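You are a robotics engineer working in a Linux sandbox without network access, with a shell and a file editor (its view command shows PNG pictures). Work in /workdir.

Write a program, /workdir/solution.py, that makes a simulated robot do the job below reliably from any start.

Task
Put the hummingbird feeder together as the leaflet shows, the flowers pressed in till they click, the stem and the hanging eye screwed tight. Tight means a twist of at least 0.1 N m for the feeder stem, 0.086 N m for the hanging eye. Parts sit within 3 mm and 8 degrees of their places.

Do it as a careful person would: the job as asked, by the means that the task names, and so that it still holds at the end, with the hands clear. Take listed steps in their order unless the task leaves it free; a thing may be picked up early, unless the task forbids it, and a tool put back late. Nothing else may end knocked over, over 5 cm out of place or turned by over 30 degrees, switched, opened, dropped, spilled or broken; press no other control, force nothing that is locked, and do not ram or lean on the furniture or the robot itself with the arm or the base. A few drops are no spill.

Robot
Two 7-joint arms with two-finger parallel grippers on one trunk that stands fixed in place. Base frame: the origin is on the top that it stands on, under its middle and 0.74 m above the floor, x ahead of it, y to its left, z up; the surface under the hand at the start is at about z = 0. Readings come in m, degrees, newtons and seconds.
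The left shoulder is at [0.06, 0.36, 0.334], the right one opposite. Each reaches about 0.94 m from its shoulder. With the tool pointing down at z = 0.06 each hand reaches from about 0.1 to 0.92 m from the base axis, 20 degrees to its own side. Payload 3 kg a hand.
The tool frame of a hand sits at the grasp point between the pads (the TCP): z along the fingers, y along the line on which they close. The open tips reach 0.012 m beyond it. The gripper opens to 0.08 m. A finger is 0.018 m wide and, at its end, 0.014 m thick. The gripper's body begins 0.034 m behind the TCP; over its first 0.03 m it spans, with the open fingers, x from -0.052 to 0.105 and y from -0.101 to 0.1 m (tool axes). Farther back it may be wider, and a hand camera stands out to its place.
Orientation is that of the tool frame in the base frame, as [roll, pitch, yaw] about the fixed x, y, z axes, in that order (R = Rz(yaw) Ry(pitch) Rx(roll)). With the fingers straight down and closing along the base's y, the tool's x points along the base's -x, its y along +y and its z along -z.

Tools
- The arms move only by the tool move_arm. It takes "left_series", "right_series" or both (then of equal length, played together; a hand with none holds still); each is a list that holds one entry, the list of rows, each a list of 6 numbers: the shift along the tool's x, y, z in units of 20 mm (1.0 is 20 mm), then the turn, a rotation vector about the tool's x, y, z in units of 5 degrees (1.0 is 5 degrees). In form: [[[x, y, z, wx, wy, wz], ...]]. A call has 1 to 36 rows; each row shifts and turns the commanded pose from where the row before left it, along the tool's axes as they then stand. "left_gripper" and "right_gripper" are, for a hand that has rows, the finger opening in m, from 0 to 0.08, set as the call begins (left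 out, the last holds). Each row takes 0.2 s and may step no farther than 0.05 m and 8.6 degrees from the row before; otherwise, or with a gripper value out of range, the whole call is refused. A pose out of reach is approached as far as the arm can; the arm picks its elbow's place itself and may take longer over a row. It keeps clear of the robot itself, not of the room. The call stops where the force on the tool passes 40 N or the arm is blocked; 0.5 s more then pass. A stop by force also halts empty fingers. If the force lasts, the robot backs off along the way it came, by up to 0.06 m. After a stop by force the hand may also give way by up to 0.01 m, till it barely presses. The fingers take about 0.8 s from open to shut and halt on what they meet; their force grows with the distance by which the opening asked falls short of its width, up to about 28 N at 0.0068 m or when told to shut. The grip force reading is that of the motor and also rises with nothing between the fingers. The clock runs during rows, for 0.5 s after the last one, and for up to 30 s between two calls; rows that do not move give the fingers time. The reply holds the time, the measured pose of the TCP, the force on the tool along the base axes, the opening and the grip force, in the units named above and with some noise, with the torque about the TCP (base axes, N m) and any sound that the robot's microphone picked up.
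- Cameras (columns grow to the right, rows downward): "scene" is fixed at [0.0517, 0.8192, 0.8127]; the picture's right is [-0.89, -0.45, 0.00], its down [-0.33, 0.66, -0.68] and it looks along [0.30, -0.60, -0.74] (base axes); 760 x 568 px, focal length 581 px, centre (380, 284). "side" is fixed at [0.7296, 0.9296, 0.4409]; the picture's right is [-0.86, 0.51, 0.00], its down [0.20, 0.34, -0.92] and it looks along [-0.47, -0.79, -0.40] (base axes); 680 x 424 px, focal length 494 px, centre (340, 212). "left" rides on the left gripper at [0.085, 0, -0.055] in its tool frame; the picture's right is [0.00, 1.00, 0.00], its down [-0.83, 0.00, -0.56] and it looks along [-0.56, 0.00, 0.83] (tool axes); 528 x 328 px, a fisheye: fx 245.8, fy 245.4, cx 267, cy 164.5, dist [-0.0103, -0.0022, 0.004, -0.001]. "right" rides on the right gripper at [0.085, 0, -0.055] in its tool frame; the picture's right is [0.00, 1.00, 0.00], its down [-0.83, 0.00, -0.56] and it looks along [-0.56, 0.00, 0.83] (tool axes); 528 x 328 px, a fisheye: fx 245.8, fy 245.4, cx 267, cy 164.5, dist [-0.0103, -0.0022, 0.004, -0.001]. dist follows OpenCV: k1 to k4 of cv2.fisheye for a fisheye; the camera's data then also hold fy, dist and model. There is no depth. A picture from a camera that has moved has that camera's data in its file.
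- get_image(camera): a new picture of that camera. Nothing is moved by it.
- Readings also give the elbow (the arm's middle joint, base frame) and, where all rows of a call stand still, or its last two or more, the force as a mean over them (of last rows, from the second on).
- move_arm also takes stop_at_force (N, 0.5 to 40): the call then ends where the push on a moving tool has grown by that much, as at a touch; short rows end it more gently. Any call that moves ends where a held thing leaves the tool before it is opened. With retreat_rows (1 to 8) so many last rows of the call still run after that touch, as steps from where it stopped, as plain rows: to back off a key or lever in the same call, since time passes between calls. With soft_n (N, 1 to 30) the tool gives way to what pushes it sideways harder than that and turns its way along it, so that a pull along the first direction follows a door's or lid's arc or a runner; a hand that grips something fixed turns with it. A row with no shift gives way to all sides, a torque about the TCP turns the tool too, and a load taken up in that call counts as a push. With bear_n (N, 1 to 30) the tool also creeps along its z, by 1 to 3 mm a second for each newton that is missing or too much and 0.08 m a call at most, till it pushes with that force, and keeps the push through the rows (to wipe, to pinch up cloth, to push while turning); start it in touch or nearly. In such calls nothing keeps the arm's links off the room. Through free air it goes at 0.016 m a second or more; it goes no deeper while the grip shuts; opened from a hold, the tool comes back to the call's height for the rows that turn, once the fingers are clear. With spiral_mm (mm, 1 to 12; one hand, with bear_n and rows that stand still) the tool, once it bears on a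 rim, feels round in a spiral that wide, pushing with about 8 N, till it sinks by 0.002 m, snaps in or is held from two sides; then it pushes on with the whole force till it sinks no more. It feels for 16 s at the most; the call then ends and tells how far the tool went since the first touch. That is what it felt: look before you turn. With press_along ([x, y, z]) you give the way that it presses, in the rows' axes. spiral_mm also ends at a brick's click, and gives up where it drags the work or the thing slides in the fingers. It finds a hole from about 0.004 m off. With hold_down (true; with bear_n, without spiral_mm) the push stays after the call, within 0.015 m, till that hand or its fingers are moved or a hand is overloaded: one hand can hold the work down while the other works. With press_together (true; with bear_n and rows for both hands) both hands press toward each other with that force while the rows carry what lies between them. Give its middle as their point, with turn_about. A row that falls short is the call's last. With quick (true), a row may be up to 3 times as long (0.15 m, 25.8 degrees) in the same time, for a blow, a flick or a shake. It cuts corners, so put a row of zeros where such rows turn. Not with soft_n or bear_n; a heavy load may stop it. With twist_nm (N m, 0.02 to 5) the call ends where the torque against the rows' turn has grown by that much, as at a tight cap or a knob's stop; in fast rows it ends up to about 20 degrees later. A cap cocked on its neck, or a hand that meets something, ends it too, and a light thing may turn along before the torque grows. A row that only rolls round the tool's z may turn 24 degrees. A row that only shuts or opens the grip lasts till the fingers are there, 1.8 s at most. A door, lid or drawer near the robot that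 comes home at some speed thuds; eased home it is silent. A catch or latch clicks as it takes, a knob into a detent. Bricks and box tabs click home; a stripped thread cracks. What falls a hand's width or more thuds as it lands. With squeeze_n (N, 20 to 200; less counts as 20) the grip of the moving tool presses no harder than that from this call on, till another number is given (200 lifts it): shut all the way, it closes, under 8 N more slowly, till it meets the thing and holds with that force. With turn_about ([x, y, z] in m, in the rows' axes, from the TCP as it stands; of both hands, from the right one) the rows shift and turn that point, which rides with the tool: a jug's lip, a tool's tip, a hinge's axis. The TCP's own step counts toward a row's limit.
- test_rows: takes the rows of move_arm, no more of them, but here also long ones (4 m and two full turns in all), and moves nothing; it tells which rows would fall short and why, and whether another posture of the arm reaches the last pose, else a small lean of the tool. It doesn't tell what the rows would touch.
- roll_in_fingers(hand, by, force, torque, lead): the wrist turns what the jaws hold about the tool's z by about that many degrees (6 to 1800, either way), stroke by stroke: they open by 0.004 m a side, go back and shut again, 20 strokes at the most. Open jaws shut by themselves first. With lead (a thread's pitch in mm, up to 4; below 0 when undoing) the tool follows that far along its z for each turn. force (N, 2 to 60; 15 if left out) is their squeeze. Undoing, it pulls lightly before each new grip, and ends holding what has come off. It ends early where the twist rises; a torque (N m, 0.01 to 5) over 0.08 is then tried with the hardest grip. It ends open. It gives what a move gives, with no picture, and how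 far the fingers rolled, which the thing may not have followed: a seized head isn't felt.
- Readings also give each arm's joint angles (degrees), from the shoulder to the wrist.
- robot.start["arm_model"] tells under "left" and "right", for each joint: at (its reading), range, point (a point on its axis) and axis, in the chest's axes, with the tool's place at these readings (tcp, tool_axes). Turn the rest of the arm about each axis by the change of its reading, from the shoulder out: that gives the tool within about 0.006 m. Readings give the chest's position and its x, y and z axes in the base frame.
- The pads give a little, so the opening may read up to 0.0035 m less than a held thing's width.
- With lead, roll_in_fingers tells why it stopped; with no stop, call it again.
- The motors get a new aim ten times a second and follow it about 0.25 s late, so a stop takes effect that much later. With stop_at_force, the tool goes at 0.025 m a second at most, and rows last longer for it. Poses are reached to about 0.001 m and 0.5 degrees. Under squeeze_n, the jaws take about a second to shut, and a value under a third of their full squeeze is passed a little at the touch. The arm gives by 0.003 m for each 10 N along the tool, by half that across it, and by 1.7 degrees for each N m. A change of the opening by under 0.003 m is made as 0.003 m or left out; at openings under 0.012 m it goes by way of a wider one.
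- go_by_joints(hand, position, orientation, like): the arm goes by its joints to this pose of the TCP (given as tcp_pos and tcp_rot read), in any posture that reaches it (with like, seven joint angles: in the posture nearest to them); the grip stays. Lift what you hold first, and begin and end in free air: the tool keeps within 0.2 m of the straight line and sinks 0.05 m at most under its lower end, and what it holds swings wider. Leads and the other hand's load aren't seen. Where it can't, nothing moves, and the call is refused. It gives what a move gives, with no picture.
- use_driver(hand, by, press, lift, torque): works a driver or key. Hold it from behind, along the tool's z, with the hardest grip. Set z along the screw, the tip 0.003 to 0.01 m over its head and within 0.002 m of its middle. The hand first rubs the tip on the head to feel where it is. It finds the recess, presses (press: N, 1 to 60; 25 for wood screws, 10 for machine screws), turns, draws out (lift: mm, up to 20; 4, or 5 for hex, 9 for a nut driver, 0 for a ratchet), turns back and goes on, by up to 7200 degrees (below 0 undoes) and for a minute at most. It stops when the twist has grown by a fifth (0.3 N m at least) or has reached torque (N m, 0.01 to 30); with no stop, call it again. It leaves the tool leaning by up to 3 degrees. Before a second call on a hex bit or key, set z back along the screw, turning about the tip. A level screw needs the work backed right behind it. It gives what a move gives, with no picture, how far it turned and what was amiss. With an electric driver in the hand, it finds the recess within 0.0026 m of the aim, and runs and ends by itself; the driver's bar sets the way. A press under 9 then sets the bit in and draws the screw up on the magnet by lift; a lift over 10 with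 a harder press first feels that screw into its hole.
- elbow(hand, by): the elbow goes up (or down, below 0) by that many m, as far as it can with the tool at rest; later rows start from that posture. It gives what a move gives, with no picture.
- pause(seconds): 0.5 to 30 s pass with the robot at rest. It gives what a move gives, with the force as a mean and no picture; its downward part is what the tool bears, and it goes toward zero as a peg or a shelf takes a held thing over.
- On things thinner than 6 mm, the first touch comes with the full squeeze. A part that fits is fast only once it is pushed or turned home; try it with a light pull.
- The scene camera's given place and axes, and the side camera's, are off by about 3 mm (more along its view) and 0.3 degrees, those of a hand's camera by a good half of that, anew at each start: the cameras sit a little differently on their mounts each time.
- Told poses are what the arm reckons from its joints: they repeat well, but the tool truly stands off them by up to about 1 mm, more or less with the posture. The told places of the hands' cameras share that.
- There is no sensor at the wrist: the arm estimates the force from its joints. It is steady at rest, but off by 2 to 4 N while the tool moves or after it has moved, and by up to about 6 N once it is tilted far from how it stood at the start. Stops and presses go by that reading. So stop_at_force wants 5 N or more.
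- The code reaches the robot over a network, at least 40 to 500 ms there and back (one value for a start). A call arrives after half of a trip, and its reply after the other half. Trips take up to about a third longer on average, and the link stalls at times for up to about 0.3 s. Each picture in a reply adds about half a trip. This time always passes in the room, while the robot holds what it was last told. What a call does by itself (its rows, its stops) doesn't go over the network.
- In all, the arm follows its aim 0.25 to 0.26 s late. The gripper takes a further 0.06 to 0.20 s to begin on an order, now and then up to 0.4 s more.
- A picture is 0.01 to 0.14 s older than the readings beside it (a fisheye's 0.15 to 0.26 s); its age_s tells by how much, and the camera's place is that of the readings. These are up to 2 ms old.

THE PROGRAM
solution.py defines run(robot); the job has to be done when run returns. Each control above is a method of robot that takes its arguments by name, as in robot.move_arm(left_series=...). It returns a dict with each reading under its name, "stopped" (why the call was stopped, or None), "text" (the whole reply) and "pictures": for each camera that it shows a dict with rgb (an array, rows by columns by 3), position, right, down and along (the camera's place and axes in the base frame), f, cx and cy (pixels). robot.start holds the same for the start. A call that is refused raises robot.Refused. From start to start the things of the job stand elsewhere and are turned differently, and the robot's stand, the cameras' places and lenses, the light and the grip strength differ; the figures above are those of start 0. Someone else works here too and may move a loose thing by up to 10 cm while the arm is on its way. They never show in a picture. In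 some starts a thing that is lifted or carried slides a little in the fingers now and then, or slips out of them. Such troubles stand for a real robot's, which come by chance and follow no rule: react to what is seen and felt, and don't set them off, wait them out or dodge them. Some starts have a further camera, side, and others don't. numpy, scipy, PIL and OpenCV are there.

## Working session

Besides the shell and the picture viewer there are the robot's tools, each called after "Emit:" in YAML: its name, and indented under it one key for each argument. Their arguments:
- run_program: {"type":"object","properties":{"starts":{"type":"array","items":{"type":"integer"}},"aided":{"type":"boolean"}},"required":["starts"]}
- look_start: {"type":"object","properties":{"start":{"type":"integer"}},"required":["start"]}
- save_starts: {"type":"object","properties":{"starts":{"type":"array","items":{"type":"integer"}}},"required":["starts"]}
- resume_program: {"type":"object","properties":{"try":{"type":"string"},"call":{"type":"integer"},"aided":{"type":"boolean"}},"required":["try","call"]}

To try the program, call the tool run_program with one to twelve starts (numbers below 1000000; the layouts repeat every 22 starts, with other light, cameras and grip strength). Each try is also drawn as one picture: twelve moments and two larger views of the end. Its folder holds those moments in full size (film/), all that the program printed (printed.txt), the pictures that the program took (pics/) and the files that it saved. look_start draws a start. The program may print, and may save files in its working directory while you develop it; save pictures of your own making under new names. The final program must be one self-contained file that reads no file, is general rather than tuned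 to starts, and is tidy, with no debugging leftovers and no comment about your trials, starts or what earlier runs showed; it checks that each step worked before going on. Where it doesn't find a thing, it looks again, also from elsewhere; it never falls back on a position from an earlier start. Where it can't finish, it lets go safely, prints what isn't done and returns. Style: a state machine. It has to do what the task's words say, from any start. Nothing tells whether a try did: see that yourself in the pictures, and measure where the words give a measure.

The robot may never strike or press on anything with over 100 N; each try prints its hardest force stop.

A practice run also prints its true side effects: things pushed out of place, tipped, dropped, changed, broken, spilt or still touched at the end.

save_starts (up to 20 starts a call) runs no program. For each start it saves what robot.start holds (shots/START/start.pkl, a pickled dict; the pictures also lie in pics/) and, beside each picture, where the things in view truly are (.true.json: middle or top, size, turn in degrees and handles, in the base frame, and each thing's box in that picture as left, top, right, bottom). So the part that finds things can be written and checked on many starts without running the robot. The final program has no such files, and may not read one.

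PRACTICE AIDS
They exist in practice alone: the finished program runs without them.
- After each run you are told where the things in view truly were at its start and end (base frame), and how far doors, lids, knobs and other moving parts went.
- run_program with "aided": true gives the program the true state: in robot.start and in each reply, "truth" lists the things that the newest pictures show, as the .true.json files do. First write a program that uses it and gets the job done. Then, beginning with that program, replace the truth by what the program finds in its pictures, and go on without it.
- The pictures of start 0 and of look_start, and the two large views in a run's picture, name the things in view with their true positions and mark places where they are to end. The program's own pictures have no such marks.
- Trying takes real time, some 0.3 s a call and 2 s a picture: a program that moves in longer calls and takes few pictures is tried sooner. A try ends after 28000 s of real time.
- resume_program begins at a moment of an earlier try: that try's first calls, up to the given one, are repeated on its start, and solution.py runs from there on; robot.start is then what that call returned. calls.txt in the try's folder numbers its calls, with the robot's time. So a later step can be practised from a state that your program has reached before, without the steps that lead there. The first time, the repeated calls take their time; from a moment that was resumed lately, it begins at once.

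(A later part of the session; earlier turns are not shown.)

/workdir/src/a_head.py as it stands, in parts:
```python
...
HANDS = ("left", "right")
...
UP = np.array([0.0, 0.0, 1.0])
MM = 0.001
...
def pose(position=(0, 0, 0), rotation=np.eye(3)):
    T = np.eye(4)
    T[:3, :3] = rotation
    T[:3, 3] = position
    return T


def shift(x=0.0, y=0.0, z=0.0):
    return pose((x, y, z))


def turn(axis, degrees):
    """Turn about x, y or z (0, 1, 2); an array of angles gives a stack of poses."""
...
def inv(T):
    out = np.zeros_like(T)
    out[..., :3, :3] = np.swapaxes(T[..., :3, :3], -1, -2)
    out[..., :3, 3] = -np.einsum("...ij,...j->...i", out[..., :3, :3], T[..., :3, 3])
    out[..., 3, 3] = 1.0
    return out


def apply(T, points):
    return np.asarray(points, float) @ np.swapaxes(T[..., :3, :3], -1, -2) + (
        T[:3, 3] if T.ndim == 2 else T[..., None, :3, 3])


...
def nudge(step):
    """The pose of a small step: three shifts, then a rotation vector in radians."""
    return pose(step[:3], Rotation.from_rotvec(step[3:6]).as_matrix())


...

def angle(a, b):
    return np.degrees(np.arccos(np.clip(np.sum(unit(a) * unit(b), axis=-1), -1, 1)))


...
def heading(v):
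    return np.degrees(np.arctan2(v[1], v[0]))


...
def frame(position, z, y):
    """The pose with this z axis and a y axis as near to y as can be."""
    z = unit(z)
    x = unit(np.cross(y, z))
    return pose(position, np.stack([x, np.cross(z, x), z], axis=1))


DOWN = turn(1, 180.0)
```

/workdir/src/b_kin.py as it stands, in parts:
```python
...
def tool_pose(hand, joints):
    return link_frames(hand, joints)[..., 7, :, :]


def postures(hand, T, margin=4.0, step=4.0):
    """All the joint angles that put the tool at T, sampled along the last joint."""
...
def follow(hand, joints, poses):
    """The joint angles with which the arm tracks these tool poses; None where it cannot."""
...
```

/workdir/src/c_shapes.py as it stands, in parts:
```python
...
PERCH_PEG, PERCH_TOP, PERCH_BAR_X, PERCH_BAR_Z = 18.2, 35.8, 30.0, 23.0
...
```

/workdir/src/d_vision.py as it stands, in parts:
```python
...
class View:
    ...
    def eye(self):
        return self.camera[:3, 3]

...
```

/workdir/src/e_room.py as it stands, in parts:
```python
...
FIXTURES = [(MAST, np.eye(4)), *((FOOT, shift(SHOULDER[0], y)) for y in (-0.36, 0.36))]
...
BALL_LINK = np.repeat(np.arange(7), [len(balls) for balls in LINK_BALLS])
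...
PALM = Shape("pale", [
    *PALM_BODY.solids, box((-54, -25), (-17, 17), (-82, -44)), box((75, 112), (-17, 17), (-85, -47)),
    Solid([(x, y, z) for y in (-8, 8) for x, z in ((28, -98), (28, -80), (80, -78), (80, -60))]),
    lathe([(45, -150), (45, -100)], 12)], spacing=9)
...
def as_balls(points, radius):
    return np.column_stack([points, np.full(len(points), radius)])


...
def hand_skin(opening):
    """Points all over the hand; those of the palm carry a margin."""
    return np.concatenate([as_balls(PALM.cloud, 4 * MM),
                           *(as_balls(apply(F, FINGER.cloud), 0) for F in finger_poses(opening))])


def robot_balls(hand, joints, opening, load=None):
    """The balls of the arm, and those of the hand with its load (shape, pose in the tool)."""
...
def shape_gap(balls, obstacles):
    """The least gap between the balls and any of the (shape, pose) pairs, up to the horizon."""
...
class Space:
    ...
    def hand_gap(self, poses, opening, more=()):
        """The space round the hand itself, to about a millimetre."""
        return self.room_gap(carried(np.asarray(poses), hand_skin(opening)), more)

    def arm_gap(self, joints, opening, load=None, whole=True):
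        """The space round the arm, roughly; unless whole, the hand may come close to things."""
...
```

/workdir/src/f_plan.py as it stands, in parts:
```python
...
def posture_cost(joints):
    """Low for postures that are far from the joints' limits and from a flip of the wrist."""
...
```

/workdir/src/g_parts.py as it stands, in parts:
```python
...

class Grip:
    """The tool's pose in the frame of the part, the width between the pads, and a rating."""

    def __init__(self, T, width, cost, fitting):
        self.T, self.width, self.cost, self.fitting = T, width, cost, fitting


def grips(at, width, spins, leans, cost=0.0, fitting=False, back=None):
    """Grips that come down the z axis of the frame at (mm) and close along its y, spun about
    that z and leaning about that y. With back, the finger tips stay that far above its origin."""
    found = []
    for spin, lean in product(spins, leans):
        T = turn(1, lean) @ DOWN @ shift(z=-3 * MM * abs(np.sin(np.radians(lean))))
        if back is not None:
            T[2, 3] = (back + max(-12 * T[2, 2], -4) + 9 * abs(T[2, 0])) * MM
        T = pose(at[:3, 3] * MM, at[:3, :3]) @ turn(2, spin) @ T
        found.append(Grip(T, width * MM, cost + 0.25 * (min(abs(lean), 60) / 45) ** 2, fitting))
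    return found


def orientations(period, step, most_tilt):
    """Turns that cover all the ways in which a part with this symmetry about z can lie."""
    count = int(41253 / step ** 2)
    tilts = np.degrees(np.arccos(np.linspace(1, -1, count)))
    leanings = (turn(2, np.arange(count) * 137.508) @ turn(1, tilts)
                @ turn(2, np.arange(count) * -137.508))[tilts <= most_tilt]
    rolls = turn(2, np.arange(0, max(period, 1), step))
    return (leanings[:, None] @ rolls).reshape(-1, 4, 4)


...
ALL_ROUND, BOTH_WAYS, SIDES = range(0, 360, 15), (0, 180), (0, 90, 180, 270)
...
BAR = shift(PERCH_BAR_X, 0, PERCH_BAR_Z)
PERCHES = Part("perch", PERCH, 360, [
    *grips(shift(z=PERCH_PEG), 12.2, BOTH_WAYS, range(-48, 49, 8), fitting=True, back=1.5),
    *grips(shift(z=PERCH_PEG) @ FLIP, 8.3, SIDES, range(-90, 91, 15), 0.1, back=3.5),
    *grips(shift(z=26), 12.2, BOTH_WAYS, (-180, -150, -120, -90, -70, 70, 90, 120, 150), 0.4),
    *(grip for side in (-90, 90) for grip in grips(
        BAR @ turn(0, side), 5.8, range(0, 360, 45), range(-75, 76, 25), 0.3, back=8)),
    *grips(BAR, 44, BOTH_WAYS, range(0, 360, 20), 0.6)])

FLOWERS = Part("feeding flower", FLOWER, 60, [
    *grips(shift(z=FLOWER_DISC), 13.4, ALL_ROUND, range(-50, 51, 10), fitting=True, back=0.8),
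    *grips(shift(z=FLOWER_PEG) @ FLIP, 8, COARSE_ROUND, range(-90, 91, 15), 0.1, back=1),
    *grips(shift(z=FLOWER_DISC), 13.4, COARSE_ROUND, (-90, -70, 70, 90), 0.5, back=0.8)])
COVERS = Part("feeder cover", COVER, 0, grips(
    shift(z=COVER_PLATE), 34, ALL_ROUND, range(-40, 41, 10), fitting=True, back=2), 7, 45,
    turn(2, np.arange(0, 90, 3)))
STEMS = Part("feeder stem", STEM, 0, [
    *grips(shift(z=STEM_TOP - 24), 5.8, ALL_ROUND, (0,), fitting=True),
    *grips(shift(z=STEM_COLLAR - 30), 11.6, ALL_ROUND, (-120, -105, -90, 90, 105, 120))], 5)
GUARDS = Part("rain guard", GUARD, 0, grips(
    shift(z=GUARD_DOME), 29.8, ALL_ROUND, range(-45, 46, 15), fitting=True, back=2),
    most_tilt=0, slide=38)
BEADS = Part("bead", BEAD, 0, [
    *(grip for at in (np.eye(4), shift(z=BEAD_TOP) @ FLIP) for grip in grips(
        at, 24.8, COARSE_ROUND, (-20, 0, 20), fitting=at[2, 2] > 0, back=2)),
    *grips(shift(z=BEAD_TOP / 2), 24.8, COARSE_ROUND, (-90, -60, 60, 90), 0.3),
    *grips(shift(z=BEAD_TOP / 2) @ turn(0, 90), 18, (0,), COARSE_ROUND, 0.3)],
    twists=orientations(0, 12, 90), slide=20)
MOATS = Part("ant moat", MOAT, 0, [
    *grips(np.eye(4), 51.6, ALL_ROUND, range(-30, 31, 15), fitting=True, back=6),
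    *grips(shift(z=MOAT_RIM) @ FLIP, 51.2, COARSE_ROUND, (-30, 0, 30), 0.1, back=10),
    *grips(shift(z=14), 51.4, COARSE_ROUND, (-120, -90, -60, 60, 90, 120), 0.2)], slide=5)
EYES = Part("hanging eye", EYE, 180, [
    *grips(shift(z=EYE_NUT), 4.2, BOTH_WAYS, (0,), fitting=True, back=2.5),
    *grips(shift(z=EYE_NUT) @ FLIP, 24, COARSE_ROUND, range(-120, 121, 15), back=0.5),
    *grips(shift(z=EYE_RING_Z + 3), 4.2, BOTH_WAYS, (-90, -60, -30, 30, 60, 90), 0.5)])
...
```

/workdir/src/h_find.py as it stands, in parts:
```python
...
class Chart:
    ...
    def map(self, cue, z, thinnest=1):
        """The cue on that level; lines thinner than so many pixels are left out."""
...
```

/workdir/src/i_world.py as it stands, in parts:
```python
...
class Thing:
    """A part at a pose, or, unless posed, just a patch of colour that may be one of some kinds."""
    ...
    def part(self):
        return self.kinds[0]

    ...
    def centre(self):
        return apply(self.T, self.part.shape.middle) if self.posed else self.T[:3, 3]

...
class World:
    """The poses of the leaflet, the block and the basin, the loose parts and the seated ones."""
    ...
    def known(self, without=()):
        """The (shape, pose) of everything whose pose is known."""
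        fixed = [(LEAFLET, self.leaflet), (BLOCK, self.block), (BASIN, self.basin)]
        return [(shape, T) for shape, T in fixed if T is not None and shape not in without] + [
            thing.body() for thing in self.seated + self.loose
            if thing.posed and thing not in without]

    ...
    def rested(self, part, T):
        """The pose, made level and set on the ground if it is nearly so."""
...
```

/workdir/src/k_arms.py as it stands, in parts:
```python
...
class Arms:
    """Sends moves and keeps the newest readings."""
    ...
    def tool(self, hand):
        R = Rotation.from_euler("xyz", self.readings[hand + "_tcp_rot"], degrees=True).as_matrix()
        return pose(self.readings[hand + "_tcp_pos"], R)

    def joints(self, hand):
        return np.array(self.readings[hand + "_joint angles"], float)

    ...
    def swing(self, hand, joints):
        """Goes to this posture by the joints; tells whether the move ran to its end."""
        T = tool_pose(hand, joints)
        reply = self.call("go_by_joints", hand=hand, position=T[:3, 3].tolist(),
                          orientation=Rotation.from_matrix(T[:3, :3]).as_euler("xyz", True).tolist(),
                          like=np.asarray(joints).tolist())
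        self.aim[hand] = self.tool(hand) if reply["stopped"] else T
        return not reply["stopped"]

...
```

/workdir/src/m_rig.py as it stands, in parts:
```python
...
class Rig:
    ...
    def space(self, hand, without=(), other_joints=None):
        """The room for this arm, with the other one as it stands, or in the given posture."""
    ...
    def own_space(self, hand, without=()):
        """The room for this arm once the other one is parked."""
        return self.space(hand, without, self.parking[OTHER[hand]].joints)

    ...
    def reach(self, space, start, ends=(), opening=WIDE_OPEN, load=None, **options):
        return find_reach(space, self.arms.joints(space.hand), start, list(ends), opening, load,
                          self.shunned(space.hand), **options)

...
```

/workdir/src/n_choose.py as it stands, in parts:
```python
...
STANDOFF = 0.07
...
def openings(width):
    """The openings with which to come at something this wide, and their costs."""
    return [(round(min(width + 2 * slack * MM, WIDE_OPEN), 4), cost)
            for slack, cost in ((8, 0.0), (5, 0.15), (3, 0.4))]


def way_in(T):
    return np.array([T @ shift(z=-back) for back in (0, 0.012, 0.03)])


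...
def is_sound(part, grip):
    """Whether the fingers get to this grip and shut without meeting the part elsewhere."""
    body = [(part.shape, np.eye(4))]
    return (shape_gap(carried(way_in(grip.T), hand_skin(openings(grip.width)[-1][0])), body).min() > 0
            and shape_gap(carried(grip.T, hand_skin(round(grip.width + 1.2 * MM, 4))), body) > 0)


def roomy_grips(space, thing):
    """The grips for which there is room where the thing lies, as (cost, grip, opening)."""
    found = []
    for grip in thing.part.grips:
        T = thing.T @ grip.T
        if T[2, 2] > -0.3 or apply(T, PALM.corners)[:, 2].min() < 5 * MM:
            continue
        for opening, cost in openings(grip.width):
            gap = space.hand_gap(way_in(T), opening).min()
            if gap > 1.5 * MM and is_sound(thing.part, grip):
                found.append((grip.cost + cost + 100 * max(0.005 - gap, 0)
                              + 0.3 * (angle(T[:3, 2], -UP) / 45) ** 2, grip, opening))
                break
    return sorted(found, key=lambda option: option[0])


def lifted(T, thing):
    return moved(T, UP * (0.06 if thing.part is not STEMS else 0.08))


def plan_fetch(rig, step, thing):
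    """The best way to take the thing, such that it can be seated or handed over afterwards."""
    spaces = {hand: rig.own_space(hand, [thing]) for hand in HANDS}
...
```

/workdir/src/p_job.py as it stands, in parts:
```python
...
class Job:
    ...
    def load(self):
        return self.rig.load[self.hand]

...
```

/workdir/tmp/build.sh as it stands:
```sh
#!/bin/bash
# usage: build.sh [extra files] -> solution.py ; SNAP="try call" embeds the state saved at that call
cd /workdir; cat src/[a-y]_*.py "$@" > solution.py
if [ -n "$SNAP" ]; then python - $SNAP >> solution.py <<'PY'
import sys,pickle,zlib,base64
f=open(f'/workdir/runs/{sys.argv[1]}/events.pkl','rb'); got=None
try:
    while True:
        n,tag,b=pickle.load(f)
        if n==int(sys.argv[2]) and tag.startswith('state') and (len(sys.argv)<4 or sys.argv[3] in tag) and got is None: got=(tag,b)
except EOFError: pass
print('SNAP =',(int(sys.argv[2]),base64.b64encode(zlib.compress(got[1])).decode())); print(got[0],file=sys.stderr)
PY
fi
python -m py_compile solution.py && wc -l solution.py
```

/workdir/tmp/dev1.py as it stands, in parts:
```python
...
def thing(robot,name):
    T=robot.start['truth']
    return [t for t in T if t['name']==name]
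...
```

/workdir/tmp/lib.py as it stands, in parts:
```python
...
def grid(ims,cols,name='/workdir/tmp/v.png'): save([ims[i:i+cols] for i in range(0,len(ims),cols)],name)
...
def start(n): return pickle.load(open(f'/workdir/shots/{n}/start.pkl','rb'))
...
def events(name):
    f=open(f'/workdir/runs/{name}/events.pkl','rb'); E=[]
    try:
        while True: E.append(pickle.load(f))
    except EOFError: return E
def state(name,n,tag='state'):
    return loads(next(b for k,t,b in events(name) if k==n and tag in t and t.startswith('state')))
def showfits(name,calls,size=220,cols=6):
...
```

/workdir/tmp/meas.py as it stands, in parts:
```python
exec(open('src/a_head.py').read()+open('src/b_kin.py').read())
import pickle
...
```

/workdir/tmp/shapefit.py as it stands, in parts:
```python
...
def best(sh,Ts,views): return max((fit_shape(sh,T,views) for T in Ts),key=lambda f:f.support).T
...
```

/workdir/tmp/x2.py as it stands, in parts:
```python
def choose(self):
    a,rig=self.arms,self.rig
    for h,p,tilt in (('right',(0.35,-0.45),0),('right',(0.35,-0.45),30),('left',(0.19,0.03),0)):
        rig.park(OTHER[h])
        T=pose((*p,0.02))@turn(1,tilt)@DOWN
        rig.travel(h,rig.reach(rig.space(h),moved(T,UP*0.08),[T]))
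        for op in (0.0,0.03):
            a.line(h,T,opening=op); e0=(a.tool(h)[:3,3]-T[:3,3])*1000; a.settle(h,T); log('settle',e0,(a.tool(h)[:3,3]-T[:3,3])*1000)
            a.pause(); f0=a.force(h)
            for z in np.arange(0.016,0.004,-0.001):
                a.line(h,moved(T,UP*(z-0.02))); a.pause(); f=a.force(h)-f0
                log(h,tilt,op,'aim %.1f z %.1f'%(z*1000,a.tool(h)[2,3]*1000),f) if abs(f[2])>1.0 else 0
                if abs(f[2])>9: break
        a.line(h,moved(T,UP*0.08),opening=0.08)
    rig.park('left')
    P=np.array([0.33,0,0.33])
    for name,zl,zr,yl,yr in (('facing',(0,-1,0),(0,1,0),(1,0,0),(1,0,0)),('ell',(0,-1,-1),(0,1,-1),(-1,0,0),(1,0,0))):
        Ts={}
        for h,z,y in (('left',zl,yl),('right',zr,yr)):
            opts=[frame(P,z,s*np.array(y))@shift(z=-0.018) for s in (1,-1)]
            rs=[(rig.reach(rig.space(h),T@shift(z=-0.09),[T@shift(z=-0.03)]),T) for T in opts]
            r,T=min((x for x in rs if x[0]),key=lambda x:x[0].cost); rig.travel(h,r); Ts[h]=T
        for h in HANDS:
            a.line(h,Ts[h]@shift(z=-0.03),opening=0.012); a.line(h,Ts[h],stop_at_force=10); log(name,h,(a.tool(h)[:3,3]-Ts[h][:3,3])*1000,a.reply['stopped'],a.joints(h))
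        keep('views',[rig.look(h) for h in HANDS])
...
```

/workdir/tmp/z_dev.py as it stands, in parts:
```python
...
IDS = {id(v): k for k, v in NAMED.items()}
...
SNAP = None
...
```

Emit:
resume_program:
  try: "010_start4"
  call: 25
  aided: true

```text
start 4: the program ran to its end; ended at 36 s after 0 calls; force stops 0; side effects: none; picture: runs/011_start4/film.png
truly, at the start (base frame, m): feeder basin middle [0.34, 0.201, 0.032], turned -91.0 degrees; feeder cover middle [0.114, 0.521, 0.011], turned -167.0 degrees; perch middle [0.515, -0.002, 0.009], turned 67.0 degrees; perch middle [0.376, -0.284, 0.009], turned 108.0 degrees; perch middle [0.542, -0.219, 0.009], turned -48.0 degrees; perch middle [0.192, -0.082, 0.009], turned 88.0 degrees; rain guard middle [0.404, 0.436, 0.024], turned -15.0 degrees; bead middle [0.177, 0.648, 0.009], turned -60.0 degrees; ant moat middle [0.351, 0.674, 0.015], turned 59.0 degrees; feeding flower middle [0.195, -0.19, 0.012], turned -155.0 degrees; feeding flower middle [0.296, 0.054, 0.012], turned -153.0 degrees; feeding flower middle [0.413, 0.057, 0.012], turned -141.0 degrees; feeding flower middle [0.483, -0.111, 0.012], turned -125.0 degrees; feeder stem middle [0.408, -0.068, 0.081], turned -90.0 degrees; hanging eye middle [0.484, 0.57, 0.012], turned -27.0 degrees; leaflet middle [0.675, 0.182, 0.133], turned -92.0 degrees
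truly, at the end (base frame, m): feeder basin middle [0.34, 0.201, 0.032], turned -91.0 degrees; feeder cover middle [0.114, 0.521, 0.011], turned -167.0 degrees; perch middle [0.515, -0.002, 0.009], turned 67.0 degrees; perch middle [0.376, -0.284, 0.009], turned 108.0 degrees; perch middle [0.542, -0.219, 0.009], turned -48.0 degrees; perch middle [0.192, -0.082, 0.009], turned 88.0 degrees; rain guard middle [0.404, 0.436, 0.024], turned -15.0 degrees; bead middle [0.177, 0.648, 0.009], turned -60.0 degrees; ant moat middle [0.351, 0.674, 0.015], turned 59.0 degrees; feeding flower middle [0.195, -0.19, 0.012], turned -155.0 degrees; feeding flower middle [0.296, 0.054, 0.012], turned -153.0 degrees; feeding flower middle [0.413, 0.057, 0.012], turned -141.0 degrees; feeding flower middle [0.483, -0.111, 0.012], turned -125.0 degrees; feeder stem middle [0.408, -0.068, 0.081], turned -90.0 degrees; hanging eye middle [0.484, 0.57, 0.012], turned -27.0 degrees; drying block middle [0.335, -0.105, 0.013], turned -90.0 degrees
seated 0 t 0 cpu 1 ['the right arm has no posture for the next move']
```

```bash
cd /workdir; cat > tmp/fake.py <<'EOF'
class Fake:
    """kinematics-only stand-in for the robot"""
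    class Refused(Exception): pass
    def __init__(s,readings):
        s.q={h:np.array(readings[h+'_joint angles'],float) for h in HANDS}; s.gap={h:readings[h+'_finger_gap'] for h in HANDS}; s.t=0; s.pic=start(0)['pictures']; s.width={h:0 for h in HANDS}
    def reply(s,**k):
        r=dict(t=s.t,stopped=None,text='',pictures={},**k)
        for h in HANDS:
            T=tool_pose(h,s.q[h]); r.update({h+'_tcp_pos':T[:3,3].tolist(),h+'_tcp_rot':Rotation.from_matrix(T[:3,:3]).as_euler('xyz',True).tolist(),h+'_ft_force':[0,0,0],h+'_wrist_torque':[0,0,0],h+'_finger_gap':s.gap[h],h+'_gripper_force':0,h+'_joint angles':s.q[h].tolist()})
        return r
    def pause(s,seconds): s.t+=seconds; return s.reply()
    def get_image(s,camera): return dict(pictures=s.pic)
    def go_by_joints(s,hand,position,orientation,like): s.t+=0.8+np.abs(s.q[hand]-like).max()/40; s.q[hand]=np.array(like); return s.reply()
    def move_arm(s,**k):
        for h in HANDS:
            if h+'_series' in k:
                T=tool_pose(h,s.q[h]); P=[]; rows=k[h+'_series'][0]; assert len(rows)<=36
                for r in rows:
                    r=np.array(r); T=T@nudge(np.r_[r[:3]*0.02,np.radians(r[3:]*5)]); P.append(T)
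                tr=follow(h,s.q[h],P); s.t+=0.5+0.2*len(rows)
                if tr is None: print('FAKE: cannot follow',h,s.q[h].round())
                else: s.q[h]=tr[-1]
                if h+'_gripper' in k: s.gap[h]=max(k[h+'_gripper'],s.width[h])
        return s.reply()
def faked(job):
    job.arms.robot=Fake(job.arms.readings); Arms.call=_call; return job
EOF
echo "exec(open('/workdir/tmp/fake.py').read())" >> tmp/lib.py
sed -i 's/(0.35,-0.45)/(0.42,-0.45)/g' tmp/x2.py
cat > tmp/t18.py <<'EOF'
exec(open('tmp/lib.py').read()); exec(open('tmp/x2.py').read())
j=faked(state('010_start4',25,'choose'))
T=pose((0.35,-0.45,0.1))@DOWN; o=postures('right',T); o=o[np.argsort(posture_cost(o))[:3]]; print(o.round(),j.rig.space('right').arm_gap(o,0.08))
log=lambda *a:None
j.choose()
EOF
python tmp/t18.py
```

```text
[[-86. -56.  92. 166.  82.  57. -69.]
 [ 52. -60. -92. 166. -84.  61.  35.]
 [ 94.  56. -88. 166.  82.  57. -69.]] [-0. -0. -0.]Traceback (most recent call last):
  File "/workdir/tmp/t18.py", line 5, in <module>
    j.choose()
    ~~~~~~~~^^
  File "<string>", line 6, in choose
  File "/workdir/src/m_rig.py", line 71, in travel
    raise Setback(f"the {hand} arm has no posture for the next move")
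Setback: the right arm has no posture for the next move
```

```bash
cd /workdir; cat > tmp/t18.py <<'EOF'
exec(open('tmp/lib.py').read())
j=faked(state('010_start4',25,'choose')); sp=j.rig.space('right')
for x in (0.35,0.42):
    T=pose((x,-0.45,0.1))@DOWN; o=postures('right',T); o=o[np.argsort(posture_cost(o))[:40:8]]; print(np.c_[o.round(),posture_cost(o),sp.arm_gap(o,0.08)*1000])
arm,hand=robot_balls('right',o[0],0.08)
print([(IDS.get(id(s)),round(float(shape_gap(np.r_[arm[BALL_LINK>=2],hand],[(s,T)]))*1000)) for s,T in sp.obstacles],j.world.ends)
EOF
python tmp/t18.py
```

```text
[[ -86.    -56.     92.    166.     82.     57.    -69.      1.35   -2.  ]
 [  48.    -24.    -83.    168.    -60.     28.     23.      1.42   -2.  ]
 [ 100.     19.   -102.    169.     53.     24.    -53.      1.7    -2.  ]
 [ -51.     17.     40.    143.    155.    -26.   -169.      8.9    -2.  ]
 [ 133.    -16.   -145.    143.    159.    -26.   -173.     10.01   -2.  ]]
[[ -36.      1.     21.    161.     -1.     18.    -13.      0.45   -2.  ]
 [  76.     21.    -80.    158.     50.     27.    -49.      0.78   -2.  ]
 [ -94.      6.     75.    161.    -18.     19.     -1.      0.83   -2.  ]
 [-101.     13.     79.    159.    -35.     22.     11.      0.9    -2.  ]
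 [-107.     28.     81.    156.    -59.     33.     27.      0.94   -2.  ]]
[('LEAFLET', 50), ('BLOCK', 50), ('BASIN', 50), ('COVER', 50), ('GUARD', 50), ('STEM', 50), ('LUMP', 50), ('LUMP', 50), ('LUMP', 50), ('LUMP', 50), ('LUMP', 50), ('LUMP', 50), ('LUMP', 50), ('LUMP', 50), ('LUMP', 50), ('LUMP', 50), ('LUMP', 50), ('NEXT_TABLE', -2), ('NEXT_TABLE', 50)] (np.float64(-0.4559999999999995), np.float64(0.8520000000000016))
```

```bash
cd /workdir; sed -i 's/(0.42,-0.45)/(0.46,-0.36)/g' tmp/x2.py; cat > tmp/t18.py <<'EOF'
exec(open('tmp/lib.py').read()); exec(open('tmp/x2.py').read())
j=faked(state('010_start4',25,'choose'))
log=lambda *a:None
j.choose()
EOF
python tmp/t18.py && SNAP="010_start4 25 choose" tmp/build.sh tmp/z_dev.py tmp/x2.py
```

```text
FAKE: cannot follow left [ 53.  23.   4. 156. -49.   2. 106.]<string>:22: UserWarning: Gimbal lock detected. Setting third angle to zero since it is not possible to uniquely determine all angles.
/workdir/src/k_arms.py:20: UserWarning: Gimbal lock detected. Setting third angle to zero since it is not possible to uniquely determine all angles.
  self.reply = getattr(self.robot, control)(**arguments)
Traceback (most recent call last):
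  File "/workdir/tmp/t18.py", line 4, in <module>
    j.choose()
    ~~~~~~~~^^
  File "<string>", line 22, in choose
ValueError: min() iterable argument is empty
```

```bash
cd /workdir; python - <<'EOF'
p='tmp/x2.py'; s=open(p).read()
s=s.replace(",('ell',(0,-1,-1),(0,1,-1),(-1,0,0),(1,0,0))):",",):").replace("('left',(0.19,0.03),0)","('left',(0.22,-0.02),0)")
open(p,'w').write(s)
p='src/a_head.py'; s=open(p).read()
s=s.replace('''def angle(a, b):''','''def roll_pitch_yaw(T):
    yaw = heading(T[:3, 0])
    R = turn(2, -yaw) @ T
    return [heading((R[1, 1], -R[1, 2])), heading((R[0, 0], -R[2, 0])), yaw]


def angle(a, b):''')
open(p,'w').write(s)
p='src/k_arms.py'; s=open(p).read()
s=s.replace('''orientation=Rotation.from_matrix(T[:3, :3]).as_euler("xyz", True).tolist(),
                          like=''','''orientation=[float(a) for a in roll_pitch_yaw(T)], like=''')
open(p,'w').write(s)
EOF
sed -i "s/Rotation.from_matrix(T\[:3,:3\]).as_euler('xyz',True).tolist()/roll_pitch_yaw(T)/" tmp/fake.py
cat >> tmp/t18.py <<'EOF'
R=Rotation.random(5).as_matrix(); print(max(np.abs(Rotation.from_euler('xyz',roll_pitch_yaw(pose((0,0,0),r)),True).as_matrix()-r).max() for r in [*R,turn(1,90)[:3,:3]@turn(0,30)[:3,:3]]))
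EOF
python tmp/t18.py && SNAP="010_start4 25 choose" tmp/build.sh tmp/z_dev.py tmp/x2.py
```

```text
Traceback (most recent call last):
  File "/workdir/tmp/t18.py", line 4, in <module>
    j.choose()
    ~~~~~~~~^^
  File "<string>", line 22, in choose
ValueError: min() iterable argument is empty
```

```bash
cd /workdir; cat > tmp/t19.py <<'EOF'
exec(open('tmp/lib.py').read())
j=faked(state('010_start4',25,'choose')); sp=j.rig.own_space('right')
# where can the right tool point at +y (towards the other hand), for several spins?
for P in ((0.3,0,0.3),(0.38,0,0.3),(0.38,0.1,0.3),(0.45,0,0.35),(0.38,0,0.4)):
  for yaw,dip in ((0,0),(25,0),(0,25),(-25,0)):
    out=[]
    for spin in range(0,360,60):
        z=(turn(2,-yaw)@turn(0,-dip))[:3,1]; T=frame(P,z,(1,0,0))@turn(2,spin)
        r=j.rig.reach(sp,T@shift(z=-0.09),[T]); out.append('%4.1f'%r.cost if r else '   -')
    print(P,yaw,dip,' '.join(out),end=' | ')
  print()
EOF
python tmp/t19.py
```

```text
(0.3, 0, 0.3) 0 0    -    -    -    -    -    - | (0.3, 0, 0.3) 25 0    -    -    -    -    -    - | (0.3, 0, 0.3) 0 25 14.3 14.3 14.3 14.5 14.4 14.3 | (0.3, 0, 0.3) -25 0  1.4  1.4  2.3  1.7  1.6  1.4 | 
(0.38, 0, 0.3) 0 0  1.8  1.8  4.2  2.0  1.9  1.8 | (0.38, 0, 0.3) 25 0  5.4  5.4  5.4  5.7  5.5  5.4 | (0.38, 0, 0.3) 0 25  1.2  4.3  1.7  1.5  1.3  1.2 | (0.38, 0, 0.3) -25 0  1.1  1.1  1.8  1.4  1.3  1.1 | 
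(0.38, 0.1, 0.3) 0 0  2.4  2.4  4.4  2.7  2.4  2.4 | (0.38, 0.1, 0.3) 25 0    -    -  6.8    -    -    - | (0.38, 0.1, 0.3) 0 25  1.8  3.4  3.2  2.0  1.8  1.8 | (0.38, 0.1, 0.3) -25 0  1.5  1.6  1.9  1.9  1.6  1.5 | 
(0.45, 0, 0.35) 0 0  1.3  1.4  3.3  1.6  1.4  1.3 | (0.45, 0, 0.35) 25 0  3.3  3.3  4.4  3.5  3.3  3.3 | (0.45, 0, 0.35) 0 25  0.8  2.4  1.2  1.0  0.8  0.8 | (0.45, 0, 0.35) -25 0  0.8  1.1  1.8  1.1  0.9  0.8 | 
(0.38, 0, 0.4) 0 0  1.5  1.7  2.2  1.7  1.5  1.5 | (0.38, 0, 0.4) 25 0  4.3  4.3  5.1  4.5  4.3  4.3 | (0.38, 0, 0.4) 0 25  0.7  2.4  1.1  1.0  0.8  0.7 | (0.38, 0, 0.4) -25 0  0.8  1.5  1.6  1.1  0.9  0.8 | 
```

```bash
cd /workdir; sed -i 's/P=np.array(\[0.33,0,0.33\])/P=np.array([0.45,0,0.36])/; s/(0,-1,0),(0,1,0),(1,0,0),(1,0,0)/(0,-1,0),(0,1,0),(1,0,0),(0,0,1)/' tmp/x2.py; python tmp/t18.py && SNAP="010_start4 25 choose" tmp/build.sh tmp/z_dev.py tmp/x2.py
```

```text
6.661338147750939e-16
2179 solution.pystate choose
```

Emit:
resume_program:
  try: "010_start4"
  call: 25
  aided: true

```text
start 4: the program ran to its end; ended at 256 s after 171 calls; force stops 0; side effects: none; picture: runs/012_start4/film.png
truly, at the start (base frame, m): feeder basin middle [0.34, 0.201, 0.032], turned -91.0 degrees; feeder cover middle [0.114, 0.521, 0.011], turned -167.0 degrees; perch middle [0.515, -0.002, 0.009], turned 67.0 degrees; perch middle [0.376, -0.284, 0.009], turned 108.0 degrees; perch middle [0.542, -0.219, 0.009], turned -48.0 degrees; perch middle [0.192, -0.082, 0.009], turned 88.0 degrees; rain guard middle [0.404, 0.436, 0.024], turned -15.0 degrees; bead middle [0.177, 0.648, 0.009], turned -60.0 degrees; ant moat middle [0.351, 0.674, 0.015], turned 59.0 degrees; feeding flower middle [0.195, -0.19, 0.012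], turned -155.0 degrees; feeding flower middle [0.296, 0.054, 0.012], turned -153.0 degrees; feeding flower middle [0.413, 0.057, 0.012], turned -141.0 degrees; feeding flower middle [0.483, -0.111, 0.012], turned -125.0 degrees; feeder stem middle [0.408, -0.068, 0.081], turned -90.0 degrees; hanging eye middle [0.484, 0.57, 0.012], turned -27.0 degrees; leaflet middle [0.675, 0.182, 0.133], turned -92.0 degrees
truly, at the end (base frame, m): feeder basin middle [0.34, 0.201, 0.032], turned -91.0 degrees; feeder cover middle [0.114, 0.521, 0.011], turned -167.0 degrees; perch middle [0.515, -0.002, 0.009], turned 67.0 degrees; perch middle [0.376, -0.284, 0.009], turned 108.0 degrees; perch middle [0.542, -0.219, 0.009], turned -48.0 degrees; perch middle [0.192, -0.082, 0.009], turned 88.0 degrees; rain guard middle [0.404, 0.436, 0.024], turned -15.0 degrees; bead middle [0.177, 0.648, 0.009], turned -60.0 degrees; ant moat middle [0.351, 0.674, 0.015], turned 59.0 degrees; feeding flower middle [0.195, -0.19, 0.012], turned -155.0 degrees; feeding flower middle [0.296, 0.054, 0.012], turned -153.0 degrees; feeding flower middle [0.413, 0.057, 0.012], turned -141.0 degrees; feeding flower middle [0.483, -0.111, 0.012], turned -125.0 degrees; feeder stem middle [0.408, -0.068, 0.081], turned -90.0 degrees; hanging eye middle [0.484, 0.57, 0.012], turned -27.0 degrees; short herb box middle [0.407, -0.887, 0.086], turned -90.0 degrees
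seated 0 t 256 cpu 2 []
```

```bash
cd /workdir; cat runs/012_start4/log.txt
```

```text
[32 45s] settle [ 0.3 -0.8 -0.5] [ 0.4 -0.2  0.4]
[35 49s] right 0 0.0 aim 16.0 z 15.5 [-0.3 -0.5  1.3]
[37 51s] right 0 0.0 aim 15.0 z 14.7 [-0.4 -0.6  1.3]
[39 53s] right 0 0.0 aim 14.0 z 13.6 [ 0.2 -0.8  1.2]
[41 56s] right 0 0.0 aim 13.0 z 12.6 [ 0.3 -0.7  1.4]
[43 58s] right 0 0.0 aim 12.0 z 12.2 [ 0.5 -0.8  3.7]
[45 60s] right 0 0.0 aim 11.0 z 12.2 [ 0.1 -0.6  4.6]
[47 63s] right 0 0.0 aim 10.0 z 12.2 [-0.9 -0.7  7.5]
[49 65s] right 0 0.0 aim 9.0 z 12.2 [-1.8 -0.6 10.3]
[55 72s] settle [-0.1 -0.3  0.1] [ 0.  -0.2  0. ]
[58 75s] right 0 0.03 aim 16.0 z 16.1 [-0.1  0.7  1.5]
[60 78s] right 0 0.03 aim 15.0 z 15.0 [0.  0.4 1.7]
[62 80s] right 0 0.03 aim 14.0 z 14.1 [0.2 0.3 1.7]
[64 82s] right 0 0.03 aim 13.0 z 12.9 [0.2 0.2 1.7]
[66 84s] right 0 0.03 aim 12.0 z 12.1 [0.6 0.1 2.9]
[68 87s] right 0 0.03 aim 11.0 z 12.1 [0.  0.4 4.9]
[70 89s] right 0 0.03 aim 10.0 z 12.1 [-1.1  0.3  7.6]
[72 92s] right 0 0.03 aim 9.0 z 12.1 [-1.9  0.3 10.5]
[80 102s] settle [ 0.4 -0.5 -0.2] [-0.2 -0.1  0.6]
[83 105s] right 30 0.0 aim 16.0 z 16.2 [-0.3 -0.7  1.2]
[85 108s] right 30 0.0 aim 15.0 z 15.2 [-0.4 -0.5  1.3]
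[87 110s] right 30 0.0 aim 14.0 z 15.1 [-1.5 -0.5  4.5]
[89 112s] right 30 0.0 aim 13.0 z 15.1 [-2.9 -0.5  8.3]
[91 114s] right 30 0.0 aim 12.0 z 15.1 [-4.2 -0.5 11.6]
[94 118s] settle [ 0.2 -0.3  0.1] [ 0.1 -0.1  0. ]
[97 122s] right 30 0.03 aim 16.0 z 15.8 [-0.2 -0.1  1.5]
[99 124s] right 30 0.03 aim 15.0 z 15.2 [-0.3 -0.4  2.5]
[101 126s] right 30 0.03 aim 14.0 z 15.2 [-1.2 -0.3  5.1]
[103 129s] right 30 0.03 aim 13.0 z 15.2 [-2.6 -0.4  8.6]
[105 131s] right 30 0.03 aim 12.0 z 15.2 [-3.8 -0.3 11.8]
[116 148s] settle [ 0.1  0.7 -0.2] [-0.2  0.7 -0.2]
[121 154s] left 0 0.0 aim 15.0 z 14.5 [ 0.3 -0.1 -1.2]
[127 161s] left 0 0.0 aim 12.0 z 12.3 [-0.3  1.   2. ]
[129 163s] left 0 0.0 aim 11.0 z 12.3 [-0.1  0.9  2.2]
[131 165s] left 0 0.0 aim 10.0 z 12.3 [-0.6  2.2  5.4]
[133 168s] left 0 0.0 aim 9.0 z 12.3 [-0.5  3.3  8.3]
[135 170s] left 0 0.0 aim 8.0 z 12.3 [-1.   4.3 11.1]
[141 176s] settle [ 0.   0.  -0.6] [0.3 0.  0.2]
[152 189s] left 0 0.03 aim 12.0 z 12.3 [0.2 0.  2.5]
[154 192s] left 0 0.03 aim 11.0 z 12.3 [-0.1  0.3  3.5]
[156 194s] left 0 0.03 aim 10.0 z 12.3 [-0.4  1.1  6.4]
[158 196s] left 0 0.03 aim 9.0 z 12.3 [-0.8  2.1  9.3]
[167 216s] facing left [-0.4  0.3 -0.2] None [-37.4 -14.1  57.4 146.1 112.   86.   42.7]
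[169 220s] facing right [ 0.4  0.5 -0.2] None [ 21.   -7.1   0.9 145.1 106.5  75.6 -49.9]
[174 225s]   closer 2 [-0.5 -0.1  2.1] [-0.5 -1.3 -0.1]
[176 227s]   closer 4 [-0.2 -0.3  3.6] [-0.1 -0.9 -0.5]
[178 230s]   closer 6 [-0.5 -0.1  5.7] [-0.1 -1.2 -0.6]
[180 232s]   closer 8 [-0.8 -0.4  8.1] [ 0.  -1.5 -0.4]
[182 234s]   closer 10 [-0.3 -0.3  9.4] [ 0.  -1.6 -0.3]
[184 237s]   closer 12 [-0.6 -0.3 11.7] [ 0.5 -1.5 -0.6]
[186 239s]   closer 14 [-0.5 -0.3 12.7] [ 1.7 -4.3 -1.1]
[188 241s]   closer 16 [-1.5 -0.3 13.6] [ 0.3 -6.8 -1.9]
[190 244s]   closer 18 [-1.4 -0.6 14.6] [ 0.9 -8.7 -0.6]
[196 256s] CHOOSE -> DONE  cpu 1
```

```bash
cd /workdir
python - <<'EOF'
p='src/g_parts.py'; s=open(p).read()
a=s.index("class Grip:"); b=s.index("def orientations")
s=s[:a]+'''class Grip:
    """The tool's pose in the frame of the part, the width between the pads, and a rating. With a
    fitting grip the part can be seated; it still holds if the tool stays back by spare."""

    def __init__(self, T, width, cost, fitting, spare):
        self.T, self.width, self.cost, self.fitting, self.spare = T, width, cost, fitting, spare

    def backed(self, by):
        return Grip(self.T @ shift(z=-by), self.width, self.cost + 80 * by, self.fitting, 0.0)


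def grips(at, width, spins, leans, cost=0.0, fitting=False, back=None, spare=4, skew=np.eye(4)):
    """Grips that come down the z axis of the frame at (mm) and close along its y, spun about
    that z and leaning about that y. With back, the finger tips stay that far above its origin."""
    found = []
    for spin, lean in product(spins, leans):
        T = turn(1, lean) @ DOWN @ shift(z=-3 * MM * abs(np.sin(np.radians(lean))))
        if back is not None:
            T[2, 3] = (back + max(-12 * T[2, 2], -4) + 9 * abs(T[2, 0])) * MM
        T = pose(at[:3, 3] * MM, at[:3, :3]) @ turn(2, spin) @ T @ skew
        found.append(Grip(T, width * MM, cost + 0.25 * (min(abs(lean), 60) / 45) ** 2, fitting,
                          spare * MM))
    return found


'''+s[b:]
s=s.replace('''    *grips(shift(z=PERCH_PEG), 12.2, BOTH_WAYS, range(-48, 49, 8), fitting=True, back=1.5),
''','''    *grips(shift(z=PERCH_PEG), 12.2, BOTH_WAYS, range(-48, 49, 8), 0, True, 1.5, 8),
''')
s=s.replace("range(-75, 76, 25), 0.3, back=8)),","range(-75, 76, 25), 0.3, back=6, spare=7)),")
s=s.replace("*grips(BAR, 44, BOTH_WAYS, range(0, 360, 20), 0.6)])","*grips(BAR, 44, BOTH_WAYS, range(-180, 180, 20), 0.6, spare=9)])")
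open(p,'w').write(s)
p='src/n_choose.py'; s=open(p).read()
a=s.index("def roomy_grips"); b=s.index("def lifted")
s=s[:a]+'''def roomy_grips(space, thing):
    """The grips for which there is room where the thing lies, as (cost, grip, opening)."""
    found = []
    for grip in thing.part.grips:
        T = thing.T @ grip.T
        if T[2, 2] > -0.3 or apply(T, PALM.corners)[:, 2].min() < 0:
            continue
        variants = sorted(((grip.backed(by), opening, cost) for opening, cost in openings(grip.width)
                           for by in np.linspace(0, grip.spare, 4)), key=lambda v: v[0].cost + v[2])
        last, narrowest = grip.backed(grip.spare), openings(grip.width)[-1][0]
        if space.hand_gap([thing.T @ last.T], narrowest)[0] < 0 or not is_sound(thing.part, grip):
            continue
        for variant, opening, cost in variants:
            gap = space.hand_gap(way_in(thing.T @ variant.T), opening).min()
            if gap > 1.0 * MM:
                found.append((variant.cost + cost + 80 * max(0.004 - gap, 0)
                              + 0.3 * (angle(T[:3, 2], -UP) / 45) ** 2, variant, opening))
                break
    return sorted(found, key=lambda option: option[0])


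'''+s[b:]
s=s.replace("((8, 0.0), (5, 0.15), (3, 0.4))","((8, 0.0), (4.5, 0.15), (2.5, 0.45))")
open(p,'w').write(s)
p='src/e_room.py'; s=open(p).read()
s=s.replace("as_balls(PALM.cloud, 4 * MM)","as_balls(PALM.cloud, 3 * MM)")
open(p,'w').write(s)
EOF
cat > tmp/worlds.py <<'EOF'
KIND=dict(perch=PERCHES,flower=FLOWERS,eye=EYES,cover=COVERS,guard=GUARDS,bead=BEADS,moat=MOATS,stem=STEMS)
BB=dict(perch=(13.4,0,17.9),flower=(0,0,12),eye=(0,0,19.3),cover=(0,0,11),guard=(0,0,24),bead=(0,0,9),moat=(0,0,15),stem=(0,0,75))
def truths(n):
    T={}
    for m in (n,n+22):
        for f in glob.glob(f'/workdir/shots/{m}/pics/*.true.json'):
            for t in json.load(open(f))['things']:
                if not any(u['name']==t['name'] and np.linalg.norm(np.subtract(u['centre'],t['centre']))<0.01 for u in T.values()): T[len(T)]=t
    return list(T.values())
def world(n,seed=0):
    w=World(); rs=np.random.default_rng(seed); ts=truths(n); by={t['name'].split()[-1]:t for t in ts}
    flat=lambda t:pose([*t['centre'][:2],0])@turn(2,t['yaw'])
    w.basin=flat(by['basin']); w.block=flat(by['stem'])@shift(0.037,-0.073)@turn(2,90)
    if 'leaflet' in by: w.leaflet=flat(by['leaflet'])@turn(2,90)@shift(-0.0965)
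    else: w.leaflet=pose([0.67-0.0965+(0.09 if n==14 else 0),by['stem']['centre'][1]+0.23,0])
    ys=[t['centre'][1] for t in ts if t['name'].split()[-1] in KIND]; mid=(min(ys)+max(ys))/2; w.ends=(min(mid-0.64,-0.46),max(mid+0.64,0.45))
    for t in ts:
        k=t['name'].split()[-1]; a=t['tilt']
        if k not in KIND: continue
        R=np.eye(4)
        if k=='perch': R=turn(1,36) if a==36 else turn(1,-25)@turn(0,90) if a==90 else turn(1,23)@turn(0,180) if a==157 else turn(1,-a)
        if k=='eye': R=turn(0,90)
        c=np.array(t['centre'])
        if k=='flower' and a>4:
            R=turn(2,rs.uniform(0,360))@turn(1,a)
            if a<90:
                u=(inv(w.block)@[*c,1])[:2]; d=np.abs(u)-(0.1,0.14); v=np.zeros(3); v[np.argmax(d)]=-np.sign(u[np.argmax(d)]); R=turn(2,heading(w.block[:3,:3]@v)-t['yaw'])@turn(1,a)
        T=pose(c)@turn(2,t['yaw'])@R@pose(-np.array(BB[k])*MM)
        w.loose.append(Thing((KIND[k],),w.rested(KIND[k],T)))
    return w
def job_for(n,seed=0):
    j=faked(state('010_start4',25,'choose')); j.world=j.rig.world=world(n,seed)
    for h in HANDS: j.arms.robot.q[h]=j.rig.parking[h].joints.copy()
    j.arms.pause(); j.arms.aim={h:j.arms.tool(h) for h in HANDS}
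    return j
EOF
cat > tmp/t20.py <<'EOF'
exec(open('tmp/lib.py').read()); exec(open('tmp/worlds.py').read())
for n in map(int,sys.argv[1:]):
    j=job_for(n); w=j.world; out=[]; t0=time.time()
    for th in w.loose:
        if th.part in (PERCHES,FLOWERS,EYES,BEADS,MOATS):
            sps={h:j.rig.own_space(h,[th]) for h in HANDS}; o=roomy_grips(sps['left'],th); best={}
            for c,g,op in o:
                if g.fitting in best: continue
                T=th.T@g.T; rs=[r.cost for r in (j.rig.reach(sps[h],T@shift(z=-STANDOFF),[T,lifted(T,th)]) for h in HANDS) if r]
                if rs and min(rs)<6: best[g.fitting]=c
            tilt=angle(th.T[:3,2],UP)
            if (True not in best and tilt<70) or not best: out.append('%s(%.2f,%.2f t%.0f) room %d/%d %s'%(th.part.name[-6:],*th.centre[:2],tilt,sum(g.fitting for _,g,_ in o),len(o),'other' if best else 'NONE'))
    print(n,out,'%.0fs'%(time.time()-t0),flush=True)
EOF
export OMP_NUM_THREADS=1 OPENBLAS_NUM_THREADS=1; python tmp/t20.py $(seq 0 10) > tmp/o1 & python tmp/t20.py $(seq 11 21) > tmp/o2; wait; cat tmp/o1 tmp/o2
```

```text
0 ['perch(0.48,-0.13 t36) room 0/0 NONE'] 10s
1 [] 6s
2 [] 10s
3 ['flower(0.47,-0.04 t49) room 0/0 NONE'] 7s
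4 [] 12s
5 ['perch(0.50,-0.10 t36) room 0/2 other', 'perch(0.24,-0.37 t36) room 0/0 NONE'] 12s
6 [] 12s
7 [] 11s
8 ['flower(0.40,-0.24 t52) room 0/0 NONE'] 12s
9 ['flower(0.22,-0.14 t35) room 0/0 NONE'] 6s
10 ['perch(0.19,-0.46 t36) room 0/1 other'] 10s
11 [] 12s
12 ['perch(0.12,-0.46 t36) room 0/3 other', 'perch(0.18,-0.38 t36) room 6/6 NONE', 'flower(0.22,-0.55 t52) room 0/0 NONE'] 8s
13 ['perch(0.52,-0.19 t36) room 0/1 other'] 8s
14 ['ng eye(0.19,0.32 t90) room 0/0 NONE'] 8s
15 [] 10s
16 ['perch(0.55,-0.17 t36) room 0/1 NONE'] 8s
17 [] 11s
18 [] 9s
19 ['perch(0.10,-0.20 t36) room 0/2 other'] 6s
20 ['perch(0.51,0.00 t36) room 0/0 NONE'] 7s
21 [] 6s
```

```bash
cd /workdir; cat >> tmp/worlds.py <<'EOF'
COL=dict(red=(220,40,40),yellow=(240,220,40),brass=(190,140,40),teal=(40,180,200),green=(40,140,70),pale=(215,215,215),dark=(70,70,70))
def topview(bodies,c,half=0.16,size=300,text='',side=None):
    im=np.full((size,size,3),120,np.uint8)
    items=sorted(((apply(T,s.corners),shape.cue) for shape,T in bodies for s in shape.bodies),key=lambda p:p[0][:,2].max())
    for p,cue in items:
        uv=np.c_[-(p[:,1]-c[1]),-(p[:,0]-c[0])]*size/(2*half)+size/2
        h=cv2.convexHull((uv*16).astype(np.int32)); cv2.fillConvexPoly(im,h,COL[cue],cv2.LINE_AA,4); cv2.polylines(im,[h],True,(0,0,0),1,cv2.LINE_AA,4)
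    cv2.putText(im,text,(2,12),0,0.45,(0,0,255),1); return im
EOF
cat > tmp/t21.py <<'EOF'
exec(open('tmp/lib.py').read()); exec(open('tmp/worlds.py').read())
ims=[]
for n,c in ((0,(.48,-.13)),(3,(.47,-.04)),(5,(.24,-.37)),(5,(.5,-.1)),(8,(.4,-.24)),(9,(.22,-.14)),(12,(.18,-.38)),(12,(.22,-.55)),(13,(.52,-.19)),(14,(.19,.32)),(16,(.55,-.17)),(20,(.51,0))):
    w=world(n); ims.append(topview(w.known()+FIXTURES,c,0.14,250,str(n)))
grid(ims,4)
EOF
python tmp/t21.py
```

```text
(no output)
```

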